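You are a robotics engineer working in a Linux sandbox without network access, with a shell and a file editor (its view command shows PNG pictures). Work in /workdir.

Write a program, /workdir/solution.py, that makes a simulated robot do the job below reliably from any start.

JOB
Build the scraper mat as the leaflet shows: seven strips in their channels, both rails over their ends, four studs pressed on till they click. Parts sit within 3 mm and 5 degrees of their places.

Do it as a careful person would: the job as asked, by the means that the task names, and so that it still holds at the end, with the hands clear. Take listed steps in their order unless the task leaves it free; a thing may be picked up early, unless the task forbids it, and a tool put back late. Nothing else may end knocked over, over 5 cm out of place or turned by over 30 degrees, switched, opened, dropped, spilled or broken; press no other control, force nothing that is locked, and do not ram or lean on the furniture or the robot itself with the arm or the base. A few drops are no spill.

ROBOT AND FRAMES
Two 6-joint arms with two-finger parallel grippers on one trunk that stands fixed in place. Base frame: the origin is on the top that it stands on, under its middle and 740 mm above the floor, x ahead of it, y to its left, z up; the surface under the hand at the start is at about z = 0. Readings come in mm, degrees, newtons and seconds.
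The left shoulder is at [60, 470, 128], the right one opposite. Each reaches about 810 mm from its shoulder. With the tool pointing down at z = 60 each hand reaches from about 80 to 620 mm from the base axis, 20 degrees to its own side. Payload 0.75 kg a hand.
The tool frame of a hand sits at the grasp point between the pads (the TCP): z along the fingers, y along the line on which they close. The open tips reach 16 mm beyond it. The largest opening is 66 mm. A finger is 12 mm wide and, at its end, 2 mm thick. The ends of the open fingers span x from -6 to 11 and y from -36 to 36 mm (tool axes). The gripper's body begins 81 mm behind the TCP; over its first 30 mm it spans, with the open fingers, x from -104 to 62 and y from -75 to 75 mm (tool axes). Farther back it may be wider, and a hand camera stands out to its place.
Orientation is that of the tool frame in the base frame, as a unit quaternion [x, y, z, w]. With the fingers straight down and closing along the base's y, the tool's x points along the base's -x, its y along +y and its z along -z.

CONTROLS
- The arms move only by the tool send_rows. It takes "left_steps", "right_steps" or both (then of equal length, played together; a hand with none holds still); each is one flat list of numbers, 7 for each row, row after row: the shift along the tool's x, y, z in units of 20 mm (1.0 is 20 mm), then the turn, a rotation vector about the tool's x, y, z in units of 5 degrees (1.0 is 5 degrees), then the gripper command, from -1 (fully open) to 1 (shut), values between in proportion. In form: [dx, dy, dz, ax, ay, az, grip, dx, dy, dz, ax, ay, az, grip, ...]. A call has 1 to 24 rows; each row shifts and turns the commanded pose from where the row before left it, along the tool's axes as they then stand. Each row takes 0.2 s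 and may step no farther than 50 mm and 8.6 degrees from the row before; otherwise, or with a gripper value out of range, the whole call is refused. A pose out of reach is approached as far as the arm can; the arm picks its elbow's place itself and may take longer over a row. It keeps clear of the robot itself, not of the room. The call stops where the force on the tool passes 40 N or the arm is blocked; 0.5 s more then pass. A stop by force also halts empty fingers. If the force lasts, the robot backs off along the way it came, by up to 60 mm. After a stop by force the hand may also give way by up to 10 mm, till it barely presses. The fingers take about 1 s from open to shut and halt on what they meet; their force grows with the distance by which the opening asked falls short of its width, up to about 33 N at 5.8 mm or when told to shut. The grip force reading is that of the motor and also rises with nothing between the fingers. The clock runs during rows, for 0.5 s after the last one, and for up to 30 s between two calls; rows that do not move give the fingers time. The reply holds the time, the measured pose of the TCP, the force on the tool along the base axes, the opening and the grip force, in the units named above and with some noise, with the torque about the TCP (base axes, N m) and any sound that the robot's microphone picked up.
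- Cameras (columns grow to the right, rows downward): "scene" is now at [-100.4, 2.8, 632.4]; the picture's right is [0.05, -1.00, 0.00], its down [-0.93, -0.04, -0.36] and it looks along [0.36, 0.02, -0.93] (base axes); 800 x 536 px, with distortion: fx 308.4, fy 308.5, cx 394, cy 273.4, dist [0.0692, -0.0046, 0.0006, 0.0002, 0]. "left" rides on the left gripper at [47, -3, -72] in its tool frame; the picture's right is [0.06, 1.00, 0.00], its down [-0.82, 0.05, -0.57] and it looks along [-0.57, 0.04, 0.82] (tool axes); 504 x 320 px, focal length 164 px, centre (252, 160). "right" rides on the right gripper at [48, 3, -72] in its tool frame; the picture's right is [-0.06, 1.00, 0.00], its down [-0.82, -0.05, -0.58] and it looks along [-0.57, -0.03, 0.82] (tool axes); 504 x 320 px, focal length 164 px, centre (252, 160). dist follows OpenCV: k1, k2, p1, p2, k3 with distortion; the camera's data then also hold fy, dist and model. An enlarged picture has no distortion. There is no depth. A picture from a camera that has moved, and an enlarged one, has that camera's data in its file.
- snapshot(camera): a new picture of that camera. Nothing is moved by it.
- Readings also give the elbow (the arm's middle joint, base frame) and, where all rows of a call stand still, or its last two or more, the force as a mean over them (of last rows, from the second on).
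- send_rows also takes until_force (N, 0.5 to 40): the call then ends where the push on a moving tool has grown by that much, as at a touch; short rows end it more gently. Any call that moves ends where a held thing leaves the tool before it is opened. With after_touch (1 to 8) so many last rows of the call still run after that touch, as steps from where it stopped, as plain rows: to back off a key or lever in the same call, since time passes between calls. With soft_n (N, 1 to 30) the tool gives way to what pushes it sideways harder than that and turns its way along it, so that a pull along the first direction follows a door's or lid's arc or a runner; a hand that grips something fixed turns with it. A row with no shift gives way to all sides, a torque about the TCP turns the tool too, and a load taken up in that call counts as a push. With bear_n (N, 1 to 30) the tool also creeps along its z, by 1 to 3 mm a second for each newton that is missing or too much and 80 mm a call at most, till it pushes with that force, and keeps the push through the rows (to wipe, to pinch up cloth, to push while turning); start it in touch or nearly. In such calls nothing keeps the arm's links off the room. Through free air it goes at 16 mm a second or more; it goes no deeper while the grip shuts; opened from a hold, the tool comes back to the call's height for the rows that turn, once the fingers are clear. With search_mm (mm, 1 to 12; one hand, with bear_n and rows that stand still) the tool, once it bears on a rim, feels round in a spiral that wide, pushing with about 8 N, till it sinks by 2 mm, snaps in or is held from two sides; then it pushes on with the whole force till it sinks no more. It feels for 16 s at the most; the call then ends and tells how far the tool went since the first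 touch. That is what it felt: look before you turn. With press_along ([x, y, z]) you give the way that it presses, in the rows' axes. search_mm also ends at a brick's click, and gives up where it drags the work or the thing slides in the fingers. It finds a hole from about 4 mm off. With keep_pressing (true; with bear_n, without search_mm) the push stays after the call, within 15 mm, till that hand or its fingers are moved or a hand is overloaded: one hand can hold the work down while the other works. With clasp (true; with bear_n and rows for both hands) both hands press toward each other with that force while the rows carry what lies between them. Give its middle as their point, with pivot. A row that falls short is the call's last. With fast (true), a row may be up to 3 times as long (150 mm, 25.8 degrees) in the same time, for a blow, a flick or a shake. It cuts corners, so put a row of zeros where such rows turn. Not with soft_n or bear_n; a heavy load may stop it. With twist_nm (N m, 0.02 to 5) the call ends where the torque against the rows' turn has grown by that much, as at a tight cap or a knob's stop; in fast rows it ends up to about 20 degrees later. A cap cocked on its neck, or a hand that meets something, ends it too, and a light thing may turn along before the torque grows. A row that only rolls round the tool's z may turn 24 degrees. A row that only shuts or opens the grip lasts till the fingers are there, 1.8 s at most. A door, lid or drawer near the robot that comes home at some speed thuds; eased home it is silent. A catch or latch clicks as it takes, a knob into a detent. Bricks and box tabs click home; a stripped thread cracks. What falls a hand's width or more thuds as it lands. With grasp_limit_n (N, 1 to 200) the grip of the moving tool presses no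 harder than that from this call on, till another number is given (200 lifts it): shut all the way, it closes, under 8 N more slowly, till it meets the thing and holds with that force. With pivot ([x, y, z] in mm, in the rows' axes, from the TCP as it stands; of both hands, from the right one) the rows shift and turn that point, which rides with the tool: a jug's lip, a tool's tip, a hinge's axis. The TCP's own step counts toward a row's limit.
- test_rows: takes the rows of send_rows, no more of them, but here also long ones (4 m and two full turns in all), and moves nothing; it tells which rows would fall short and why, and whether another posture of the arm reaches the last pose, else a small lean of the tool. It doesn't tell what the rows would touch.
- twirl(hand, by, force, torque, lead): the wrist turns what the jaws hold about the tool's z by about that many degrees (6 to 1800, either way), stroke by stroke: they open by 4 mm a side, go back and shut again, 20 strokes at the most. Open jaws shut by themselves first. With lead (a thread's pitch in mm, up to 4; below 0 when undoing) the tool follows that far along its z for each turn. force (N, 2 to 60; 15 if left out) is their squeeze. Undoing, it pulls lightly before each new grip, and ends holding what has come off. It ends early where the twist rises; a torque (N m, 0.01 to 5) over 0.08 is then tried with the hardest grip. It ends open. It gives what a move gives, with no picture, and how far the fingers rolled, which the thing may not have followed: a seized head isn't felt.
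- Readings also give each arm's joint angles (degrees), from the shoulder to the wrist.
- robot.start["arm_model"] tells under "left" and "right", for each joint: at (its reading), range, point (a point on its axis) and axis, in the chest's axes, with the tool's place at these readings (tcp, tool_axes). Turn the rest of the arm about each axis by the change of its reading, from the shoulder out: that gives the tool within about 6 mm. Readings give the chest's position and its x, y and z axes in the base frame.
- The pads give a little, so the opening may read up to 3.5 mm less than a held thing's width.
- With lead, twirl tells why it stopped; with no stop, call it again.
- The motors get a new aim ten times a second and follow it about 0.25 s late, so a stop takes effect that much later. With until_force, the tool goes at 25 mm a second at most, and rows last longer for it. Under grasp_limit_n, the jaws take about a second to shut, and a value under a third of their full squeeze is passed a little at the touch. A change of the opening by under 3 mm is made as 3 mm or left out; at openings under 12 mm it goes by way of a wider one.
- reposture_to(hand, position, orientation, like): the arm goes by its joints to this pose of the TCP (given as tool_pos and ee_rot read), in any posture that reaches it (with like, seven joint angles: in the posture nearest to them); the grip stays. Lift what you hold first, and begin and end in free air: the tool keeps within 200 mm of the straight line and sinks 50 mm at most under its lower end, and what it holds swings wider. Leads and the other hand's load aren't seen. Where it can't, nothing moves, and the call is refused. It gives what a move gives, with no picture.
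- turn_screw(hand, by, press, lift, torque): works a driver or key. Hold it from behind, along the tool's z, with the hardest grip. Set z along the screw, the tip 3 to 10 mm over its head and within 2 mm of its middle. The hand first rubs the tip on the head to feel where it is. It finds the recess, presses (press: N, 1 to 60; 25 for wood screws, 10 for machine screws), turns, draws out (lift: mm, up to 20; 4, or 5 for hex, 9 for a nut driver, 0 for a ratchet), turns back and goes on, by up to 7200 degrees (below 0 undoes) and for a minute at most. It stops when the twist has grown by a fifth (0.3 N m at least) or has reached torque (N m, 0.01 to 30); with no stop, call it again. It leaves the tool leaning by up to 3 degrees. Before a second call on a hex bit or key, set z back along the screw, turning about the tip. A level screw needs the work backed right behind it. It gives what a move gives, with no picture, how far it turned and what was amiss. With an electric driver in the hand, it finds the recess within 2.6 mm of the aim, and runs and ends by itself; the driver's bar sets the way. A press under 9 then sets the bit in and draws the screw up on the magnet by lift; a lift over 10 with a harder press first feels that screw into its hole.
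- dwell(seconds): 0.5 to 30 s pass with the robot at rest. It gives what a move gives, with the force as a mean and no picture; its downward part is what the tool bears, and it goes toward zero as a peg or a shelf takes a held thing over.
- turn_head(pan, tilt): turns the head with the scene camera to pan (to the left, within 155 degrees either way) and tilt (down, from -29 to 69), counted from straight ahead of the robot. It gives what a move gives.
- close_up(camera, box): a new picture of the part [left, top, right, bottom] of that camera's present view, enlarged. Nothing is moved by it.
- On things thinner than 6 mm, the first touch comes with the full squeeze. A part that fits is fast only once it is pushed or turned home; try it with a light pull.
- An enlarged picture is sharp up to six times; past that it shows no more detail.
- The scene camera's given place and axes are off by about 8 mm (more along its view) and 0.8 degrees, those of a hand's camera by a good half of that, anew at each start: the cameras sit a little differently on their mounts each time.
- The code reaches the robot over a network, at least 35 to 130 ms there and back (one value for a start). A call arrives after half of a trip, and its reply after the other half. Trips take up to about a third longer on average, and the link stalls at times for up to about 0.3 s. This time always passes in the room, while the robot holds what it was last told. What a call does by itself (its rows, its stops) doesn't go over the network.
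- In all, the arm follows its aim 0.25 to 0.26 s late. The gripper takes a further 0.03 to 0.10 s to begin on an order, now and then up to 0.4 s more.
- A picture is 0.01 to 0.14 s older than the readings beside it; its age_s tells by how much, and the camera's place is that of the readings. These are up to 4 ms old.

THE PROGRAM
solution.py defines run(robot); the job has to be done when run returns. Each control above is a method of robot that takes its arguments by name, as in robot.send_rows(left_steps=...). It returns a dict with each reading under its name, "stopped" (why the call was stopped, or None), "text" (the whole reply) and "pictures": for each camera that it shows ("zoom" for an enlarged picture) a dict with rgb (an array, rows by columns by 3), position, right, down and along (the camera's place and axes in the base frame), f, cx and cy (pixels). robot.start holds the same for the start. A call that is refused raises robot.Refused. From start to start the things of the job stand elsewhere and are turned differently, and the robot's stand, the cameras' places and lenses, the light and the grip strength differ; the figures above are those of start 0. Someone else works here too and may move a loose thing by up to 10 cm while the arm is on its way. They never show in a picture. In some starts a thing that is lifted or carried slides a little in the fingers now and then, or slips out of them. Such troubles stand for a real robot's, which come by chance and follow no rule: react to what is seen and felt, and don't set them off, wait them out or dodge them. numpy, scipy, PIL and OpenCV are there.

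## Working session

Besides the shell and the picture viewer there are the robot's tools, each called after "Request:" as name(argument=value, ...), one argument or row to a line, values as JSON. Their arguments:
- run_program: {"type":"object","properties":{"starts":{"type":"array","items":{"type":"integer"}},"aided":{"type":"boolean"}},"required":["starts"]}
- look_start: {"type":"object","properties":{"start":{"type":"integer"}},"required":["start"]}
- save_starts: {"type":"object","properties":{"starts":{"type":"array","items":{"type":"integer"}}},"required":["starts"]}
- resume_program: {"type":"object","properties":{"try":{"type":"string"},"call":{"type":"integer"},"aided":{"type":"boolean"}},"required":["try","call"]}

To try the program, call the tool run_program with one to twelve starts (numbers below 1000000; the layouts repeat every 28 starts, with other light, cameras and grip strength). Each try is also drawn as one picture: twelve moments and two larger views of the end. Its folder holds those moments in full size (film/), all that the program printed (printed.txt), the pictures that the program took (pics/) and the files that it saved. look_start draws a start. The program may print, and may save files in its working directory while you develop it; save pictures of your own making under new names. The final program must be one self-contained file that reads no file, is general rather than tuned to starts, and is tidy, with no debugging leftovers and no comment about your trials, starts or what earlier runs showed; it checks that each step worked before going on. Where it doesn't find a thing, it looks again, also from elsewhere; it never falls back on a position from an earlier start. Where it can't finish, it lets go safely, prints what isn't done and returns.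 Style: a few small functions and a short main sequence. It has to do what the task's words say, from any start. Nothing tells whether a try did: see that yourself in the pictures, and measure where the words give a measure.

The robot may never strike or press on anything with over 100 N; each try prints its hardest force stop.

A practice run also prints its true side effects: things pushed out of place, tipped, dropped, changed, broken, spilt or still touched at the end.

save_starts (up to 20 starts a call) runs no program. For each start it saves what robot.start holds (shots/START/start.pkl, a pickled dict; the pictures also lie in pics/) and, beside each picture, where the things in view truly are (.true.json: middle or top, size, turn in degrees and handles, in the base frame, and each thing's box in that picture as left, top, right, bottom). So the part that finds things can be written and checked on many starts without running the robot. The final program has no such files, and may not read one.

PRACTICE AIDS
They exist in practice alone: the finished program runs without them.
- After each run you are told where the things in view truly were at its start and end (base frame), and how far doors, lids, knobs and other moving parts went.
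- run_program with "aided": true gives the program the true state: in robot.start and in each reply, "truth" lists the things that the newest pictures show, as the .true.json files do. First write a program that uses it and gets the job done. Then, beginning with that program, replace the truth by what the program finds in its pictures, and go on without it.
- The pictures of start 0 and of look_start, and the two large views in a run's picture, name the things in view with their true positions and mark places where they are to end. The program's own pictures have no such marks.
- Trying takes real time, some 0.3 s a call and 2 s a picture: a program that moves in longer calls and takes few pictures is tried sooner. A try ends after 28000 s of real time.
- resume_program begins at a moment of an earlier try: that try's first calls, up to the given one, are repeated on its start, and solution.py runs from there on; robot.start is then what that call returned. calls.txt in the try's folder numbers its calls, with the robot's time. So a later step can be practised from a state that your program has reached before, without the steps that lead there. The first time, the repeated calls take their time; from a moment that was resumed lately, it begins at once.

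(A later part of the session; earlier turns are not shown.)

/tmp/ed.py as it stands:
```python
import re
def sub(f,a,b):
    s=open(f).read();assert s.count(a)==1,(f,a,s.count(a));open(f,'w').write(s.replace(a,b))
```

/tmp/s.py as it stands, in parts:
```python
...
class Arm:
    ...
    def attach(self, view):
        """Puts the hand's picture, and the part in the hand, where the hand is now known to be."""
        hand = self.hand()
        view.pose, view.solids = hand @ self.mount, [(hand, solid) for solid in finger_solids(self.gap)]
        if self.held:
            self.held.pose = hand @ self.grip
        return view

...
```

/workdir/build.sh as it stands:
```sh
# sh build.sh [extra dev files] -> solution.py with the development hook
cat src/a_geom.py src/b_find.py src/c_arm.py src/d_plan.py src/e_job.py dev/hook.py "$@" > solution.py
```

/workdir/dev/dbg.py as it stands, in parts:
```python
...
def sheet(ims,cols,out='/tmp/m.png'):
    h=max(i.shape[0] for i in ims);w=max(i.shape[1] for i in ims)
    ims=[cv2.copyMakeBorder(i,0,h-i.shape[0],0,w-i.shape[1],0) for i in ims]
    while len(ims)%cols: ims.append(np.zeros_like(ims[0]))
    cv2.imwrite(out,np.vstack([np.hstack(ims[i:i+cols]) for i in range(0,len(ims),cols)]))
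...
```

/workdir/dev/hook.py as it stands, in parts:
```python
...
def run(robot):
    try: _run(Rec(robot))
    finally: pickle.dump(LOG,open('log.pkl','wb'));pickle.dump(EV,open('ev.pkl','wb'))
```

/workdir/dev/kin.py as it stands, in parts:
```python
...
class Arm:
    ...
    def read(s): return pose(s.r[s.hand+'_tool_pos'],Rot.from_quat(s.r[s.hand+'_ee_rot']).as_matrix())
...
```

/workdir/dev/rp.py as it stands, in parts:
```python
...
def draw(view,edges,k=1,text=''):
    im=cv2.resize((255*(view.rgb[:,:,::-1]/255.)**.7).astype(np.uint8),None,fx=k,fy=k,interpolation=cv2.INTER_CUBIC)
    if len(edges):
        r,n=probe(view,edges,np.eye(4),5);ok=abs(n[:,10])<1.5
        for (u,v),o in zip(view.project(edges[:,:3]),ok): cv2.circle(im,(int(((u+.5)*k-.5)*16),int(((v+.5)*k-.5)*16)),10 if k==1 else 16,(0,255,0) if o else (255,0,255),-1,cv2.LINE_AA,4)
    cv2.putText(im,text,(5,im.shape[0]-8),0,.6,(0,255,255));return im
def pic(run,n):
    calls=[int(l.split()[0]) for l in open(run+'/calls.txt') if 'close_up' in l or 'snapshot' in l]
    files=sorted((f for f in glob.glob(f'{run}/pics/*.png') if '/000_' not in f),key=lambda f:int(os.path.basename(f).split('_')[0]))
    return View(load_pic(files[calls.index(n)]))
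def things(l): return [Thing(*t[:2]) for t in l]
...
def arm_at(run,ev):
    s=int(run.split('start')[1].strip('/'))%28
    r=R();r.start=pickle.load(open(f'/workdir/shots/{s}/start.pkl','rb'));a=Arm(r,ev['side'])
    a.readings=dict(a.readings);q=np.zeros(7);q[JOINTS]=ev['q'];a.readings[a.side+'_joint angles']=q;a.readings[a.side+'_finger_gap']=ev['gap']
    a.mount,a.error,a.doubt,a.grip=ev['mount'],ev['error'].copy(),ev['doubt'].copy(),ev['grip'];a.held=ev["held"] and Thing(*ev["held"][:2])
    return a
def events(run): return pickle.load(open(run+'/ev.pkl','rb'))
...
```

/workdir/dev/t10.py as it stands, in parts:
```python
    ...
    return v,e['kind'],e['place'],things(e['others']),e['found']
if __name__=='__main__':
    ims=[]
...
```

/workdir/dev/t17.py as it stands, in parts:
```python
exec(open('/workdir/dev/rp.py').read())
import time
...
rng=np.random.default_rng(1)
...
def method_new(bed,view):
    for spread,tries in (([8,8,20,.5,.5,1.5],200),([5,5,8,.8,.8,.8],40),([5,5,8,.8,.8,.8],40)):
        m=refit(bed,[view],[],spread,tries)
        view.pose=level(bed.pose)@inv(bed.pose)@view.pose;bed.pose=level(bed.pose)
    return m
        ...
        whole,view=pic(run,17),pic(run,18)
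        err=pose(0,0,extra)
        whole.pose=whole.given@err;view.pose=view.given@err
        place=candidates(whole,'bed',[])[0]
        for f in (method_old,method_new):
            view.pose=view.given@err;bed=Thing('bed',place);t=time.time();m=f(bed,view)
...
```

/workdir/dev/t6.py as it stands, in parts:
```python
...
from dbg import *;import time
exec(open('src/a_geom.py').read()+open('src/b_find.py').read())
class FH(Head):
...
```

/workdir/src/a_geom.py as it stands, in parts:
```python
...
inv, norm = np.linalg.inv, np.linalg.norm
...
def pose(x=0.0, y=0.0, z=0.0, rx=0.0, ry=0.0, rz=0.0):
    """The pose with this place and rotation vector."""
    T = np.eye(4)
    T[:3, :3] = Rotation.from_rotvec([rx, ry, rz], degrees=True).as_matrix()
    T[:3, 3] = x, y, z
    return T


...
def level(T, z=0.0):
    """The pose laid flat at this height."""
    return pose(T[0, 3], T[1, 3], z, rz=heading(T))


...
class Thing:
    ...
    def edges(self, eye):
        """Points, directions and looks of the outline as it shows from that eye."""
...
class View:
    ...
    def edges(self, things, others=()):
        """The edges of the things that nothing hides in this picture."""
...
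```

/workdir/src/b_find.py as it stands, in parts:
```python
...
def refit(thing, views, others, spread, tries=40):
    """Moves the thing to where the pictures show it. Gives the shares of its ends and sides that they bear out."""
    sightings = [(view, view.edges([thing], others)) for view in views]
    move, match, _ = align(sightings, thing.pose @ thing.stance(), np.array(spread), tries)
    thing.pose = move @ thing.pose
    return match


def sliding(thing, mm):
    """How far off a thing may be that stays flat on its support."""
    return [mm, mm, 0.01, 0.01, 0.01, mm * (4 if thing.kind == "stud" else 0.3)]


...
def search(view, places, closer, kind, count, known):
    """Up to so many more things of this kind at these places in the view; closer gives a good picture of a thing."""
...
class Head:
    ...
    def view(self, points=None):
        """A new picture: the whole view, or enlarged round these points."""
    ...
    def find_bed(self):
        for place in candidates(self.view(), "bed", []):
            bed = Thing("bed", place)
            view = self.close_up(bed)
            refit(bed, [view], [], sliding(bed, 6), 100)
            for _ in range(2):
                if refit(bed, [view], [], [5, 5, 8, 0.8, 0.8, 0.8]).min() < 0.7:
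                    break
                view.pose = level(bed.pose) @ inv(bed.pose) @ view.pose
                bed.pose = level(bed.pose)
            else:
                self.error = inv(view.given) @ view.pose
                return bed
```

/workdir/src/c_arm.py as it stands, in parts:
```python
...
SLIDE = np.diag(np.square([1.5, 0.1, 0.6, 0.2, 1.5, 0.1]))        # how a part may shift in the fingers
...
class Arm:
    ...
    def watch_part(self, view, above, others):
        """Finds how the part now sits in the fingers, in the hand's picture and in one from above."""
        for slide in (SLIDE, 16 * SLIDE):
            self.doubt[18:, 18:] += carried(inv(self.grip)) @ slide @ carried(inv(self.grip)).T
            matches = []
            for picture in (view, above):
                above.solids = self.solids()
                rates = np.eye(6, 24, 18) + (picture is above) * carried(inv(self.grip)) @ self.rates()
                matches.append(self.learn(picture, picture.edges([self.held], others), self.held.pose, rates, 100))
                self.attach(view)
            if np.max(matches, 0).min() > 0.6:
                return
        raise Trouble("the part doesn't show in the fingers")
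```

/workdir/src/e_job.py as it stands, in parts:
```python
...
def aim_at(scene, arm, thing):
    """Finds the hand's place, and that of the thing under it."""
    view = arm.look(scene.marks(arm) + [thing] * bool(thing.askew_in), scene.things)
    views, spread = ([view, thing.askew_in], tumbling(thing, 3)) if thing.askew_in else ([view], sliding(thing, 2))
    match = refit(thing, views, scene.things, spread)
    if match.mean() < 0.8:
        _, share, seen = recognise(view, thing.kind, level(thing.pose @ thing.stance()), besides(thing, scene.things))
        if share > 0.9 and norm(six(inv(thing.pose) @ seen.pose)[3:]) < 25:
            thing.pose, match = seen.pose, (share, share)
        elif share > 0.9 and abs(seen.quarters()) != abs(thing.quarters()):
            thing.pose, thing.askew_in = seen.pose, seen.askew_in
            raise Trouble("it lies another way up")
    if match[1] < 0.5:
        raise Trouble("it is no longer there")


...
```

```bash
cd /workdir && cp -r src src_v7 && python3 - <<'EOF'
exec(open('/tmp/ed.py').read())
sub('src/b_find.py','''            refit(bed, [view], [], sliding(bed, 6), 100)
            for _ in range(2):
                if refit(bed, [view], [], [5, 5, 8, 0.8, 0.8, 0.8]).min() < 0.7:
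                    break
                view.pose = level(bed.pose) @ inv(bed.pose) @ view.pose
                bed.pose = level(bed.pose)
            else:
                self.error = inv(view.given) @ view.pose
                return bed
''','''            for mm, tries in ((8, 200), (5, 40), (5, 40)):
                match = refit(bed, [view], [], [mm, mm, 2.5 * mm, 0.7, 0.7, 0.2 * mm], tries)
                view.pose = level(bed.pose) @ inv(bed.pose) @ view.pose
                bed.pose = level(bed.pose)
            if match.min() > 0.7:
                self.error = inv(view.given) @ view.pose
                return bed
''')
sub('dev/t17.py','''    for spread,tries in (([8,8,20,.5,.5,1.5],200),([5,5,8,.8,.8,.8],40),([5,5,8,.8,.8,.8],40)):
        m=refit(bed,[view],[],spread,tries)''','''    for mm,tries in ((8,200),(5,40),(5,40)):
        m=refit(bed,[view],[],[mm,mm,2.5*mm,.7,.7,.2*mm],tries)''')
sub('dev/t17.py','for f in (method_old,method_new)','for f in (method_new,)')
sub('dev/t17.py','err=pose(0,0,extra)','err=pose(0,0,extra,*rng.normal(size=3)*abs(extra)/25)')
EOF
(python3 dev/t17.py 0 2 > /tmp/a.txt &  python3 dev/t17.py 1 2 > /tmp/b.txt; wait); cat /tmp/a.txt /tmp/b.txt | sort | awk '{print $2,$5,$8}' | tr '\n' ';'
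for s in 224 243 244; do grep -n -B12 "doesn't show in the fingers" runs/022_start$s/log.txt | cut -c1-170 | head -16; echo; done
```

```text
1.00 1.00 1.00;1.00 1.00 1.00;1.00 1.00 1.00;1.00 1.00 1.00;0.99 0.99 0.99;1.00 1.00 1.00;1.00 1.00 1.00;1.00 1.00 1.00;1.00 1.00 1.00;1.00 1.00 1.00;1.00 1.00 1.00;1.00 1.00 1.00;1.00 1.00 1.00;1.00 1.00 1.00;1.00 1.00 1.00;1.00 1.00 1.00;1.00 1.00 1.00;1.00 1.00 1.00;1.00 1.00 1.00;1.00 1.00 1.00;0.99 0.99 0.99;1.00 1.00 1.00;1.00 1.00 1.00;1.00 1.00 1.00;1.00 1.00 1.00;1.00 1.00 1.00;1.00 1.00 1.00;1.00 1.00 1.00;1.00 1.00 1.00;0.99 0.99 0.38;1.00 1.00 1.00;1.00 1.00 1.00;0.99 0.99 0.99;1.00 1.00 1.00;0.98 0.98 0.98;1.00 1.00 1.00;52-[46]   learn r 100 match 0.00 0.00 10 shift [0. 0. 0.] [ 0. -0.  0.] [ 0. -0.  0.  0. -0.  0.]
53-[46] SIGHT -> [ -2.7  -2.   60.7  -0.5  -1.1 179.6] grip [  5.1   0.  -12.1  -0.1 -23.2   0.1]
54-[46] LAY_STRIP
55-[47]   r 4 at [299.8  51.9  43.8] off [-1.2  0.9  0.5] [-0.2 -0.3  0.3] dq [ 0.25  0.07 -0.17 -0.32  0.17 -0.02] F [ 5.2 20.3 -2.8] gap 22.1 28.4 t 49.7
56-[47] SIGHT
57-[48]   refit bed match 0.98 0.87 moved [-0.   -0.02 -0.   -0.   -0.    0.01] at [305.3  49.6  -0.   -0.   -0.    0.7]
58-[49]   learn r 200 match 0.99 0.99 198 shift [ 0.5 -0.2  0.5] [ 0.03 -0.   -0.06] [ 0. -0.  0.  0. -0.  0.]
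59-[49]   learn r 1 match 1.00 0.99 197 shift [0.1 0.  0. ] [-0.01  0.01 -0.02] [ 0. -0.  0.  0. -0.  0.]
60-[49]   learn r 100 match 0.52 0.92 90 shift [0. 0. 0.] [-0.  0. -0.] [-0.5  0.1  0.3 -0.   0.8  0. ]
61-[49]   learn r 100 match 0.00 0.00 11 shift [0. 0. 0.] [-0.  0. -0.] [-0.  0. -0.  0.  0. -0.]
62-[49]   learn r 100 match 0.52 0.92 90 shift [0. 0. 0.] [-0.  0. -0.] [ 0.1  0.1  0.4 -0.1  0.4  0. ]
63-[49]   learn r 100 match 0.00 0.00 12 shift [0. 0. 0.] [-0.  0. -0.] [ 0.  0.  0.  0.  0. -0.]
64:[49] TROUBLE in sight the part doesn't show in the fingers
65:[49] TROUBLE in lay_strip the part doesn't show in the fingers
66:[49] TROUBLE in bring the part doesn't show in the fingers

467-[239]   r 1 at [ 523.8 -323.8    9.6] off [-1.5 -0.6 -2.6] [0.  0.4 0.1] dq [-0.1  0.2  0.2  0.2  0.  -0.3] F [-3.6 -1.5  5.5] gap 22.0 32.6 t 300.6
468-[240]   r 6 at [ 522.1 -324.9   54.9] off [-1.7 -1.1 -4.7] [-0.1  0.7  0.2] dq [-0.1   0.43  0.25  0.08  0.03 -0.36] F [ 1.1  0.1 -8.3] gap 22.0 33.4 t 302.5
469-[240] PICK -> [ 0.8  0.   2.4  0.  -0.3  0. ]
470-[241]   r 13 at [ 353.2 -105.1   68.6] off [0.7 2.7 4. ] [ 0.4 -0.3  0.2] dq [ 0.13 -0.1  -0.64  0.02  0.29 -0.08] F [ -9.8 -12.2  -2.2] gap 22.0 33.0 t 306.1
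471-[241] SIGHT
472-[242]   refit bed match 0.91 0.97 moved [ 0.01 -0.04 -0.    0.   -0.   -0.01] at [352.9   0.2  -0.    0.    0.    0.2]
473-[243]   learn r 200 match 0.99 0.88 195 shift [ 1.8 -1.4 -3.3] [-0.24 -0.23 -0.03] [-0.  0.  0.  0.  0.  0.]
474-[243]   learn r 1 match 0.97 0.87 183 shift [ 0.2 -0.  -0.2] [ 0.06 -0.04 -0.03] [-0.  0.  0.  0.  0.  0.]
475-[243]   learn r 100 match 0.00 0.00 44 shift [0. 0. 0.] [ 0. -0.  0.] [-0.  0.  0.  0.  0.  0.]
476-[243]   learn r 100 match 0.00 0.00 29 shift [0. 0. 0.] [ 0. -0.  0.] [-0.  0.  0.  0.  0.  0.]
477-[243]   learn r 100 match 0.00 0.00 44 shift [0. 0. 0.] [ 0. -0.  0.] [-0.  0.  0.  0.  0.  0.]
478-[243]   learn r 100 match 0.00 0.00 29 shift [0. 0. 0.] [ 0. -0.  0.] [-0.  0.  0.  0.  0.  0.]
479:[243] TROUBLE in sight the part doesn't show in the fingers
480:[243] TROUBLE in bring the part doesn't show in the fingers

152-[87]   l 1 at [287.  419.1  10.4] off [-0.2  0.  -0.8] [ 0. -0.  0.] dq [ 0.   0.1  0.1  0.  -0.2  0. ] F [ 0.3 -1.1  8.4] gap 22.1 29.3 t 108.6
153-[88]   l 5 at [285.6 419.9  56.6] off [-1.5  0.7 -3.7] [0.1 0.4 0.1] dq [-0.1   0.44  0.44  0.01 -0.48  0.03] F [  1.2   0.  -10.1] gap 22.1 28.9 t 110.2
154-[88] PICK -> [0.1 0.  1.6 0.  0.2 0. ]
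155-[89]   l 13 at [296.8 142.4  66.3] off [-0.7 -0.8  1. ] [-0.2 -0.3  0.1] dq [ 0.19 -0.25  0.16 -0.11 -0.23  0.32] F [-7.  10.8 -2.9] gap 22.1 28.9 t 113.7
156-[89] SIGHT
157-[90]   refit bed match 1.00 1.00 moved [-0.   -0.14 -0.   -0.   -0.   -0.01] at [297.9 107.1  -0.   -0.   -0.    0.5]
158-[91]   learn l 200 match 0.74 0.96 268 shift [0.3 0.6 0.5] [ 0.06 -0.    0.  ] [ 0.  0. -0.  0.  0.  0.]
159-[91]   learn l 1 match 0.71 0.97 264 shift [ 0. -0.  0.] [0.01 0.01 0.  ] [ 0.  0. -0.  0.  0.  0.]
160-[91]   learn l 100 match 0.00 0.00 89 shift [0. 0. 0.] [ 0.  0. -0.] [ 0.  0. -0.  0.  0.  0.]
161-[91]   learn l 100 match 0.00 0.00 73 shift [0. 0. 0.] [ 0.  0. -0.] [ 0.  0. -0.  0.  0.  0.]
162-[91]   learn l 100 match 0.40 0.61 89 shift [0. 0. 0.] [ 0.  0. -0.] [-5.4 -0.1  0.8  0.1  3.1  0.2]
163-[91]   learn l 100 match 0.00 0.00 76 shift [0. 0. 0.] [ 0.  0. -0.] [-0. -0.  0. -0.  0.  0.]
164:[91] TROUBLE in sight the part doesn't show in the fingers
165:[91] TROUBLE in bring the part doesn't show in the fingers
```

```bash
cd /workdir && cat > dev/t18.py <<'EOF'
exec(open('/workdir/dev/rp.py').read())
def show_watch(run,call,k=2):
    ev=[e for e in events(run) if e['what']=='watch' and e['call']==call][0];a=arm_at(run,ev)
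    v=a.attach(pic(run,call));ts=things(ev['others'])+[a.held]
    im=draw(v,v.edges([a.held],ts),k,f'{run[-3:]} watch {call}')
    return im
if __name__=='__main__':
    ims=[show_watch(f'runs/{a.split(":")[0]}',int(a.split(":")[1])) for a in sys.argv[1:]]
    sheet(ims,2)
EOF
python3 dev/t18.py 022_start224:49 022_start243:243 022_start244:91; for s in 224 243 244; do grep -i -E "slip|slid" runs/022_start$s/*.txt | head -3; done; grep -n "^\[2[34][0-9]\]" runs/022_start243/log.txt | grep -E "PICK|refit|recog" | cut -c1-200
```

```text
439:[231]   refit bed match 1.00 0.90 moved [-0.02  0.01 -0.    0.   -0.   -0.  ] at [352.9   0.2  -0.    0.    0.    0.2]
440:[231]   refit grey match 1.00 1.00 moved [ 0.36  0.51  0.   -0.   -0.    0.02] at [352.8 108.7   5.    0.    0.    0.2]
444:[232]   refit bed match 1.00 1.00 moved [-0.    0.02 -0.    0.    0.    0.  ] at [352.9   0.2  -0.    0.    0.    0.2]
445:[232]   refit grey match 0.46 0.54 moved [ 2.23 -1.03  0.   -0.   -0.   -0.11] at [ 355.5 -108.8    5.     0.     0.     0.1]
448:[233]   refit leaflet match 1.00 1.00 moved [-1.54  0.02 -0.    0.   -0.    0.04] at [514.9  84.4   0.    0.   -0.   -0.2]
449:[233]   refit grey match 1.00 1.00 moved [-0.59  0.45 -0.   -0.    0.   -0.02] at [ 523.7 -321.4   -0.    -0.     0.     5.2]
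450:[233]   refit rail match 1.00 1.00 moved [-0.81 -0.32 -0.    0.   -0.    0.02] at [397.  413.4  -0.   -0.   -0.   -2.3]
451:[233]   refit rail match 1.00 1.00 moved [-0.64  0.36 -0.   -0.    0.    0.01] at [ 385.5 -416.2   -0.     0.     0.     1.3]
452:[233]   refit stud match 1.00 1.00 moved [-0.03 -0.06 -0.    0.    0.    0.  ] at [ 388.9 -263.3    0.    -0.    -0.    -1.4]
453:[233]   refit stud match 1.00 1.00 moved [-0.27 -0.16 -0.   -0.   -0.    0.  ] at [ 190.2 -120.     0.     0.     0.    -0.7]
454:[233]   refit stud match 1.00 1.00 moved [-0.27  0.03 -0.   -0.   -0.    0.  ] at [ 156.2 -174.7    0.     0.     0.    -1.5]
455:[233]   refit stud match 1.00 1.00 moved [ 0.04  0.01 -0.    0.    0.   -0.  ] at [ 584.4 -178.2    0.    -0.    -0.     1.7]
456:[233] PICK right grey [ 524.4 -321.8   11.    -0.     0.     5.2] q0  cost 0.3 hold [0. 0. 1. 0. 0. 0.] goal [ 353.3 -107.8    5.     0.     0.     0.2]
460:[235]   refit grey match 1.00 1.00 moved [ 0.07 -0.16  0.   -0.   -0.    0.11] at [ 524.4 -322.     0.    -0.     0.     5.3]
464:[237]   refit grey match 0.00 0.63 moved [-0.   -0.48  0.   -0.    0.    0.02] at [ 524.5 -322.4    0.    -0.     0.     5.3]
465:[237]   recognise grey [ 524.5 -322.4    5.3] -> 0.0 0.00
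469:[240] PICK -> [ 0.8  0.   2.4  0.  -0.3  0. ]
472:[242]   refit bed match 0.91 0.97 moved [ 0.01 -0.04 -0.    0.   -0.   -0.01] at [352.9   0.2  -0.    0.    0.    0.2]
```

View /tmp/m.png

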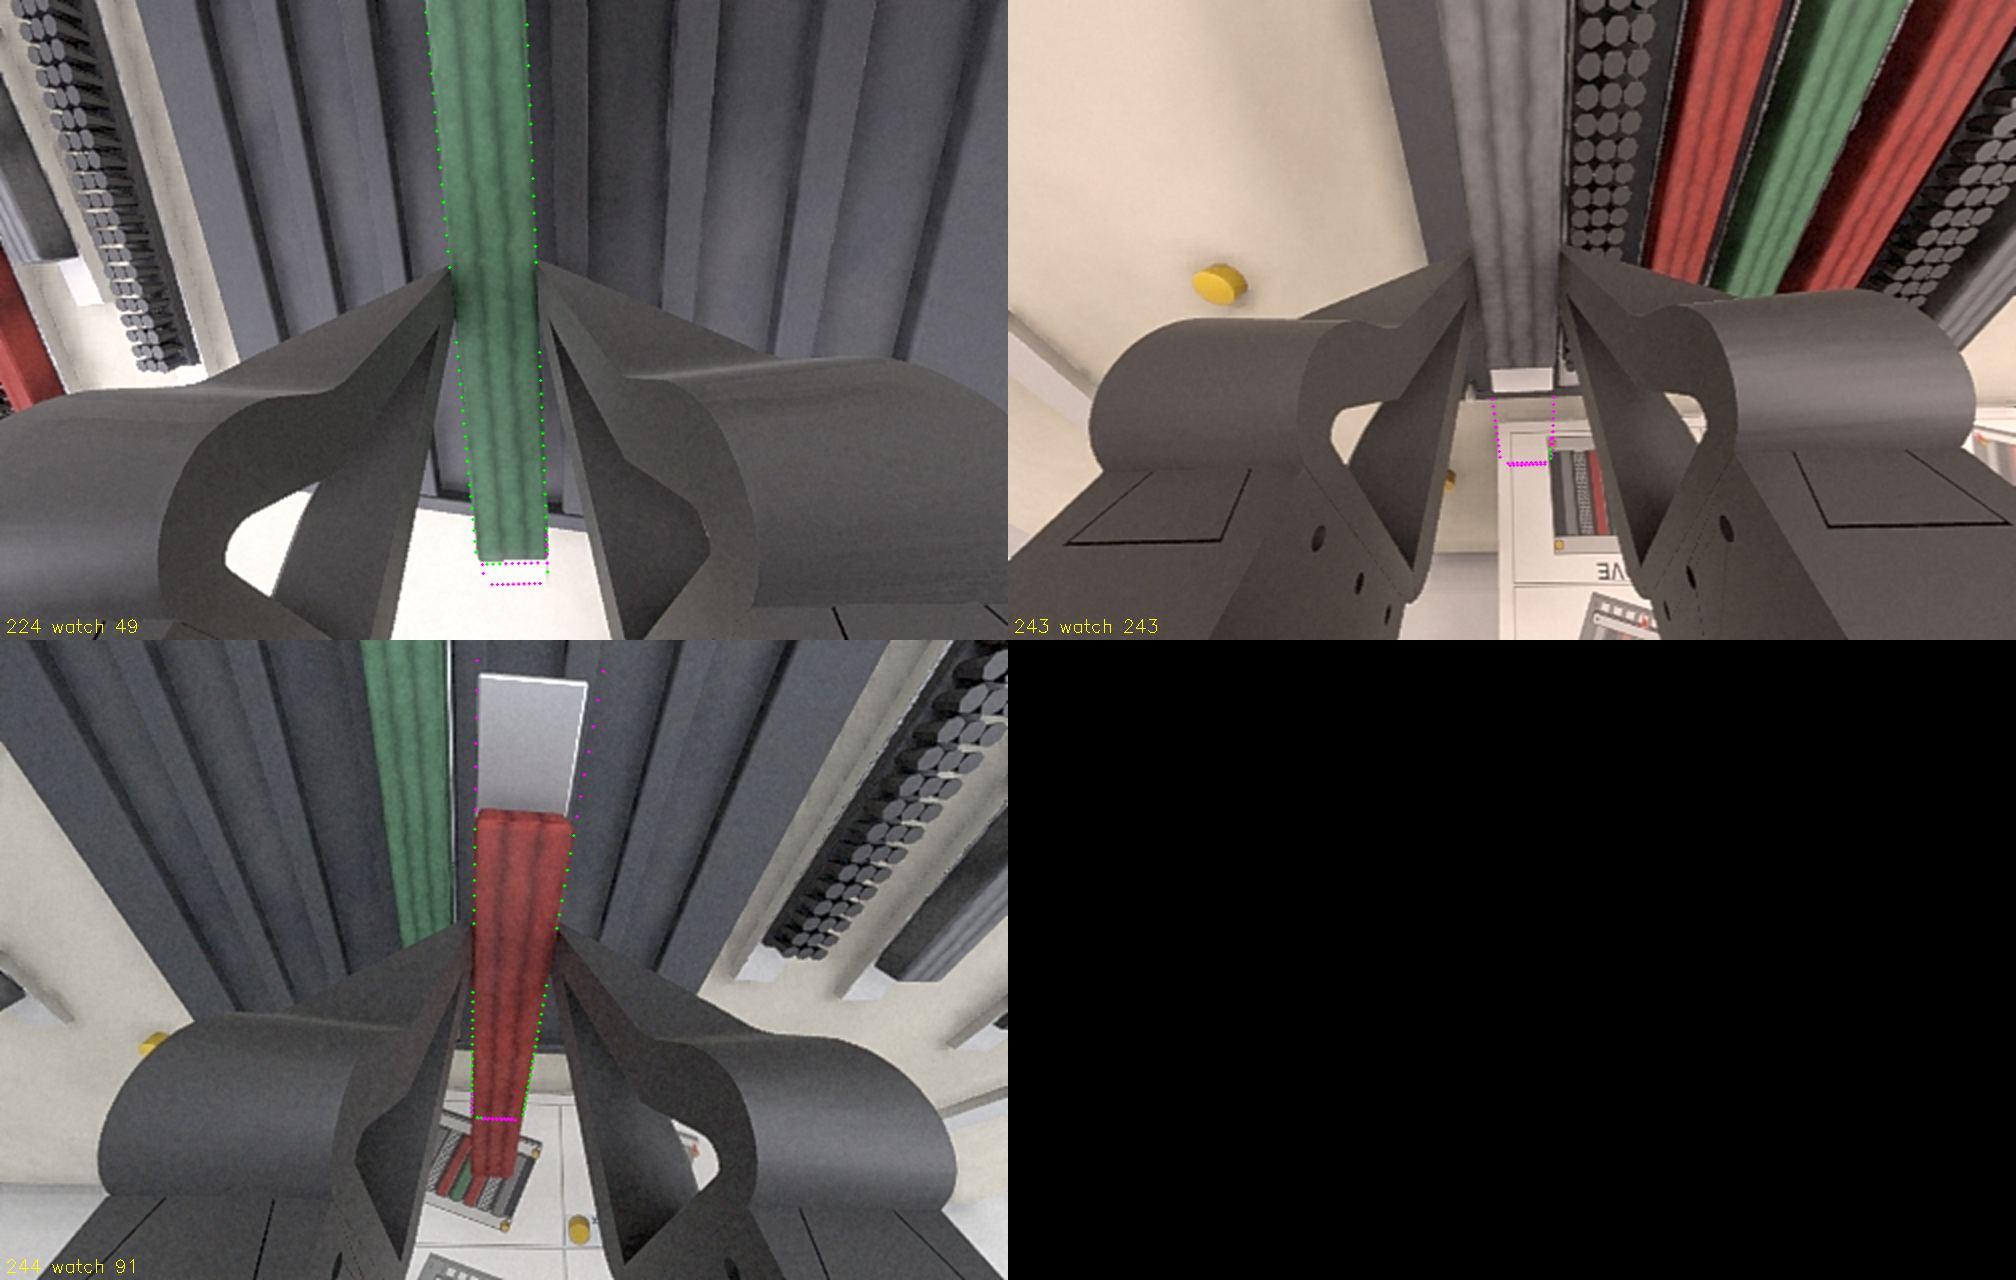

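```bash
cd /workdir && cat > dev/t19.py <<'EOF'
import glob,re,collections
H=collections.defaultdict(list)
for f in sorted(glob.glob('runs/02[012]_start*/log.txt')):
    inpick=False;n=0
    for l in open(f):
        if 'PICK ->' in l or 'TROUBLE' in l: inpick=False
        elif '] PICK ' in l: inpick=True;n=0
        elif inpick:
            m=re.search(r'^\[(\d+)\]\s+refit (\w+) match (\S+) (\S+)',l)
            if m:
                n+=1
                H[m[2] if m[2] in('rail','stud') else 'strip',n].append((float(m[3]),float(m[4]),f[5:17],m[1]))
for k,v in sorted(H.items()):
    v.sort();print(k,len(v),[x for x in v if x[0]<.55][:14])
EOF
python3 dev/t19.py
```

```text
('rail', 1) 82 []
('rail', 2) 81 []
('strip', 1) 316 [(0.0, 0.36, '022_start224', '247'), (0.0, 0.96, '020_start181', '122')]
('strip', 2) 315 [(0.0, 0.0, '020_start175', '98'), (0.0, 0.0, '020_start180', '45'), (0.0, 0.0, '020_start181', '125'), (0.0, 0.0, '021_start184', '121'), (0.0, 0.0, '021_start223', '179'), (0.0, 0.0, '022_start227', '179'), (0.0, 0.0, '022_start235', '66'), (0.0, 0.04, '021_start194', '39'), (0.0, 0.41, '021_start209', '38'), (0.0, 0.63, '022_start243', '237'), (0.29, 0.68, '022_start244', '85'), (0.4, 0.95, '022_start244', '59'), (0.51, 0.96, '021_start189', '42'), (0.51, 0.96, '021_start194', '75')]
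('stud', 1) 187 []
('stud', 2) 185 [(0.0, 0.0, '020_start193', '360')]
```

```bash
cd /workdir && cat > dev/t20.py <<'EOF'
import glob,re,collections
n=0
for f in sorted(glob.glob('runs/019_start*/log.txt')+glob.glob('runs/02[012]_start*/log.txt')):
    calls=collections.defaultdict(list);kind=None
    for l in open(f):
        m=re.search(r'\] PICK (?:left|right) (\w+)',l)
        if m: kind=m[1]
        m=re.search(r'^\[(\d+)\]\s+learn \w 100 match (\S+) (\S+) (\d+).*(\[[^\]]*\])$',l)
        if m: calls[m[1],kind].append((float(m[2]),float(m[3]),int(m[4]),m[5]))
    for k,v in calls.items():
        n+=1
        if len(v)>2 and max(x[1] for x in v)>0: print(f[5:17],*k,*['%.2f %.2f %d |'%x[:3] for x in v],v[2][3])
print(n)
EOF
python3 dev/t20.py
```

```text
019_start165 375 rail 0.00 0.00 117 | 0.46 0.76 93 | 1.00 0.98 118 | 1.00 0.98 91 | [ 1.6  0.1 -0.2  0.  -2.4 -0.4]
020_start183 391 rail 0.48 0.98 117 | 0.52 0.66 96 | 0.57 0.98 117 | 0.52 0.62 96 | [ 4.6  0.1 -1.5 -0.1 -0.4  0.1]
020_start193 334 rail 0.00 0.00 116 | 0.48 0.76 93 | 0.98 0.95 117 | 1.00 1.00 91 | [ 1.2  0.1 -0.1  0.  -2.8 -0.5]
021_start192 142 red 0.52 1.00 78 | 0.00 0.00 0 | 0.52 1.00 78 | 0.00 0.00 0 | [ 2.9 -0.  -0.6  0.   0.8 -0.1]
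022_start224 49 green 0.52 0.92 90 | 0.00 0.00 11 | 0.52 0.92 90 | 0.00 0.00 12 | [ 0.1  0.1  0.4 -0.1  0.4  0. ]
022_start224 77 green 0.52 0.96 90 | 0.00 0.00 10 | 0.52 0.97 88 | 1.00 1.00 10 | [ 0.5 -0.   0.1 -0.1  0.5  0.1]
022_start244 91 red 0.00 0.00 89 | 0.00 0.00 73 | 0.40 0.61 89 | 0.00 0.00 76 | [-5.4 -0.1  0.8  0.1  3.1  0.2]
022_start244 96 red 0.56 0.65 77 | 0.00 0.00 76 | 0.00 0.00 86 | 0.00 0.00 76 | [ 0.  0.  0.  0. -0. -0.]
1758
```

```bash
cd /workdir && python3 - <<'EOF'
exec(open('/tmp/ed.py').read())
sub('src/c_arm.py','for slide in (SLIDE, 16 * SLIDE):','for slide, enough in ((SLIDE, 0.6), (16 * SLIDE, 0.48)):')
sub('src/c_arm.py','if np.max(matches, 0).min() > 0.6:','if np.max(matches, 0).min() > enough:')
sub('src/e_job.py','    if match[1] < 0.5:\n','    if match[0] < 0.33 or match[1] < 0.5:\n')
EOF
grep -B16 "TROUBLE in pick the grasp has missed" runs/022_start233/log.txt | cut -c1-190; echo; grep -B8 -m1 "doesn't show what it should" runs/022_start238/log.txt | cut -c1-190; echo; grep -B8 -m1 "doesn't show what it should" runs/021_start200/log.txt | cut -c1-190; cat runs/02[012]_start*/printed.txt | grep -v -E "^(The mat|done|all)" | sed 's/^[a-z]*: //' | sort | uniq -c | sort -rn | head -20
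```

```text
[514] BRING stud 1
[515]   refit leaflet match 0.83 1.00 moved [ 0.27 -0.13  0.    0.   -0.   -0.  ] at [499.4  49.5   0.   -0.    0.   -2. ]
[515]   refit stud match 1.00 1.00 moved [-0.04 -0.12 -0.    0.    0.    0.  ] at [ 610.6 -211.6    0.    -0.    -0.     0.5]
[516]   recognise stud [ 468. -152.    0.] -> 2.9 1.00 stud [ 449.  -145.8   31.6   -0.9   -2.1  -46.3] q1 askew
[516] PICK right stud [ 449.  -145.8   31.6   -0.9   -2.1  -46.3] q1 askew cost 4.8 hold [  0.    0.    0.2 -37.4   0.  176.1] goal [ 469.  -221.8    5.4  -10.3   18.3   60.5]
[518]   r 27 at [ 451.3 -147.6   91.7] off [ 2.3 -1.8 -2.1] [ 0.2  0.6 -0.6] dq [-0.58  0.44 -0.55  0.65  0.25 -0.23] F [-11.9 -14.9  -1.8] gap 35.4 0.1 t 642.9
[519]   learn r 200 match 0.62 0.75 295 shift [-1.1 -2.6  0.6] [-0.31  0.22  0.04] 
[519]   learn r 1 match 0.61 0.75 292 shift [-0.1 -0.   0.3] [-0.07 -0.02  0.  ] 
[519]   refit stud match 0.75 0.95 moved [ 0.11 -0.2  -0.14 -0.9   0.7   0.09] at [ 453.4 -150.1   31.8 -103.3   44.6   99.2]
[520]   r 3 at [ 447.4 -142.8   49.7] off [0.7 0.4 2. ] [ 0.1 -0.2  0.2] dq [ 0.01 -0.18 -0.05 -0.12 -0.05 -0.19] F [2.8 2.9 5.2] gap 35.4 0.0 t 644.2
[521]   learn r 200 match 0.46 0.67 150 shift [ 0.  -0.3  1.7] [ 0.08 -0.22 -0.09] 
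[521]   learn r 1 match 0.46 0.67 154 shift [-0.  -0.2  0.5] [ 0.09 -0.06 -0.03] 
[521]   refit stud match 0.82 0.96 moved [ 0.12 -0.18 -0.14 -0.86  0.59  0.37] at [ 453.6 -150.1   31.6 -104.4   44.6   99.5]
[522]   r 5 at [ 450.3 -146.    31.4] off [ 1.  -0.1 -0.1] [ 0.1 -0.1 -0.3] dq [-0.09  0.12 -0.2  -0.01  0.04  0.17] F [1.9 4.5 5.2] gap 35.4 0.1 t 645.9
[523]   r 1 at [ 447.6 -140.8   35.7] off [-2.7  5.3  4.3] [ 0.1 -0.6  0.9] dq [ 0.8 -0.4  0.  -0.5  0.   0.1] F [-2.7  2.5  8.5] gap 0.0 25.7 t 647.1
[524]   r 1 at [ 450.9 -146.2   31.2] off [ 0.6 -0.2 -0.2] [-0.3 -0.4  0.3] dq [ 0.1  0.   0.2 -0.5 -0.2  0.1] F [2.2 4.  4.3] gap 36.0 0.1 t 648.4
[524] TROUBLE in pick the grasp has missed

[466]   refit stud match 1.00 1.00 moved [-0.08 -0.1  -0.    0.    0.    0.  ] at [ 573.1 -207.5    0.    -0.    -0.    -1.2]
[466] PICK right stud [ 335.6 -239.5    6.    -0.    -0.    -1.6] q0  cost 2.8 hold [  0.    0.   -0.4   3.1 -11.7  29.9] goal [461.3 -30.9  21.    0.   -0.   30. ]
[467]   r 15 at [ 338.5 -238.9   69.1] off [2.9 0.5 1.5] [-0.2 -0.1 -0.1] dq [-0.11  0.35 -0.77 -0.25  0.52  0.13] F [-7.6 -7.5 -0.4] gap 41.3 0.0 t 594.0
[468]   learn r 200 match 1.00 1.00 81 shift [-0.7 -1.   0.4] [-0.01  0.12  0.26] 
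[468]   learn r 1 match 1.00 1.00 81 shift [-0.  -0.1  0.2] [-0.02  0.06  0.1 ] 
[468]   refit stud match 1.00 1.00 moved [-0.03  0.1  -0.    0.   -0.    0.04] at [ 335.5 -239.4    0.     0.    -0.    -1.6]
[469]   r 3 at [ 334.6 -240.    24.6] off [0.5 0.2 2.1] [ 0.4 -0.2  0.2] dq [-0.16 -0.39  0.06  0.33 -0.07 -0.56] F [2.8 1.7 4.7] gap 41.3 0.0 t 595.5
[470]   learn r 200 match 0.00 0.00 63 shift [0. 0. 0.] [-0. -0. -0.] 
[470] TROUBLE in pick the hand's camera doesn't show what it should

[591]   refit stud match 1.00 1.00 moved [ 0.04 -0.04 -0.    0.    0.    0.  ] at [ 606.4 -138.6    0.    -0.    -0.     0.2]
[591] PICK right stud [ 606.3 -138.6    6.    -0.    -0.     0.2] q0  cost 4.5 hold [  0.    0.    0.2   6.3 -23.4  29.6] goal [238.7 -41.1  21.    0.   -0.   29.9]
[592]   r 23 at [ 605.8 -140.9   67.5] off [-0.5 -2.3 -0.7] [-0.1  0.5 -0.1] dq [-0.23  0.01 -0.04  0.28  0.52 -0.19] F [-21.8 -14.2  -3.9] gap 40.9 0.0 t 717.3
[593]   learn r 200 match 1.00 1.00 38 shift [ 0.3 -2.1  2. ] [-0.04 -0.15 -0.12] 
[593]   learn r 1 match 1.00 1.00 38 shift [-0.5 -0.3  0.9] [ 0.   -0.01 -0.01] 
[593]   refit stud match 1.00 1.00 moved [ 0.05  0.03 -0.    0.   -0.    0.12] at [ 606.4 -138.5   -0.    -0.    -0.     0.3]
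[594]   r 3 at [ 604.7 -139.1   23.6] off [1.2 1.  1.1] [ 0.1 -0.3  0.1] dq [ 0.03  0.08 -0.28 -0.03 -0.13 -0.07] F [6.3 3.1 5.2] gap 40.9 0.0 t 718.6
[595]   learn r 200 match 0.00 0.00 38 shift [0. 0. 0.] [ 0. -0.  0.] 
[595] TROUBLE in pick the hand's camera doesn't show what it should
     12 stopped in row 3 (right hand): the force on the tool passed its limit at 40 N (the readings are from after the stop); the commanded pose is now the measured one
     11 it is no longer there
      4 the part doesn't show in the fingers
      3 the hand's camera doesn't show what it should
      3 stopped in row 5 (right hand): the held thing left the tool; the commanded pose is now the measured one
      3 stopped in row 5 (left hand): the held thing left the tool; the commanded pose is now the measured one
      2 stopped in row 6 (left hand): the held thing left the tool; the commanded pose is now the measured one
      1 the grasp has missed
      1 the bed isn't to be seen
      1 stopped in row 6 (right hand): the held thing left the tool; the commanded pose is now the measured one
      1 stopped in row 4 (right hand): the held thing left the tool; the commanded pose is now the measured one
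      1 stopped in row 23 (right hand): the held thing left the tool; the commanded pose is now the measured one
      1 stopped in row 2 (right hand): the force on the tool passed its limit at 40 N (the readings are from after the stop); the commanded pose is now the measured one
      1 stopped in row 15 (left hand): the held thing left the tool; the commanded pose is now the measured one
      1 stopped in row 14 (left hand): the held thing left the tool; the commanded pose is now the measured one
      1 it doesn't go over the pins
      1 Not done: green, red, red, brush, brush, grey, grey, rail, rail, stud, stud, stud, stud
```

```bash
cd /workdir && sh build.sh && python3 -c "import ast;ast.parse(open('solution.py').read())"
```

```text
(no output)
```

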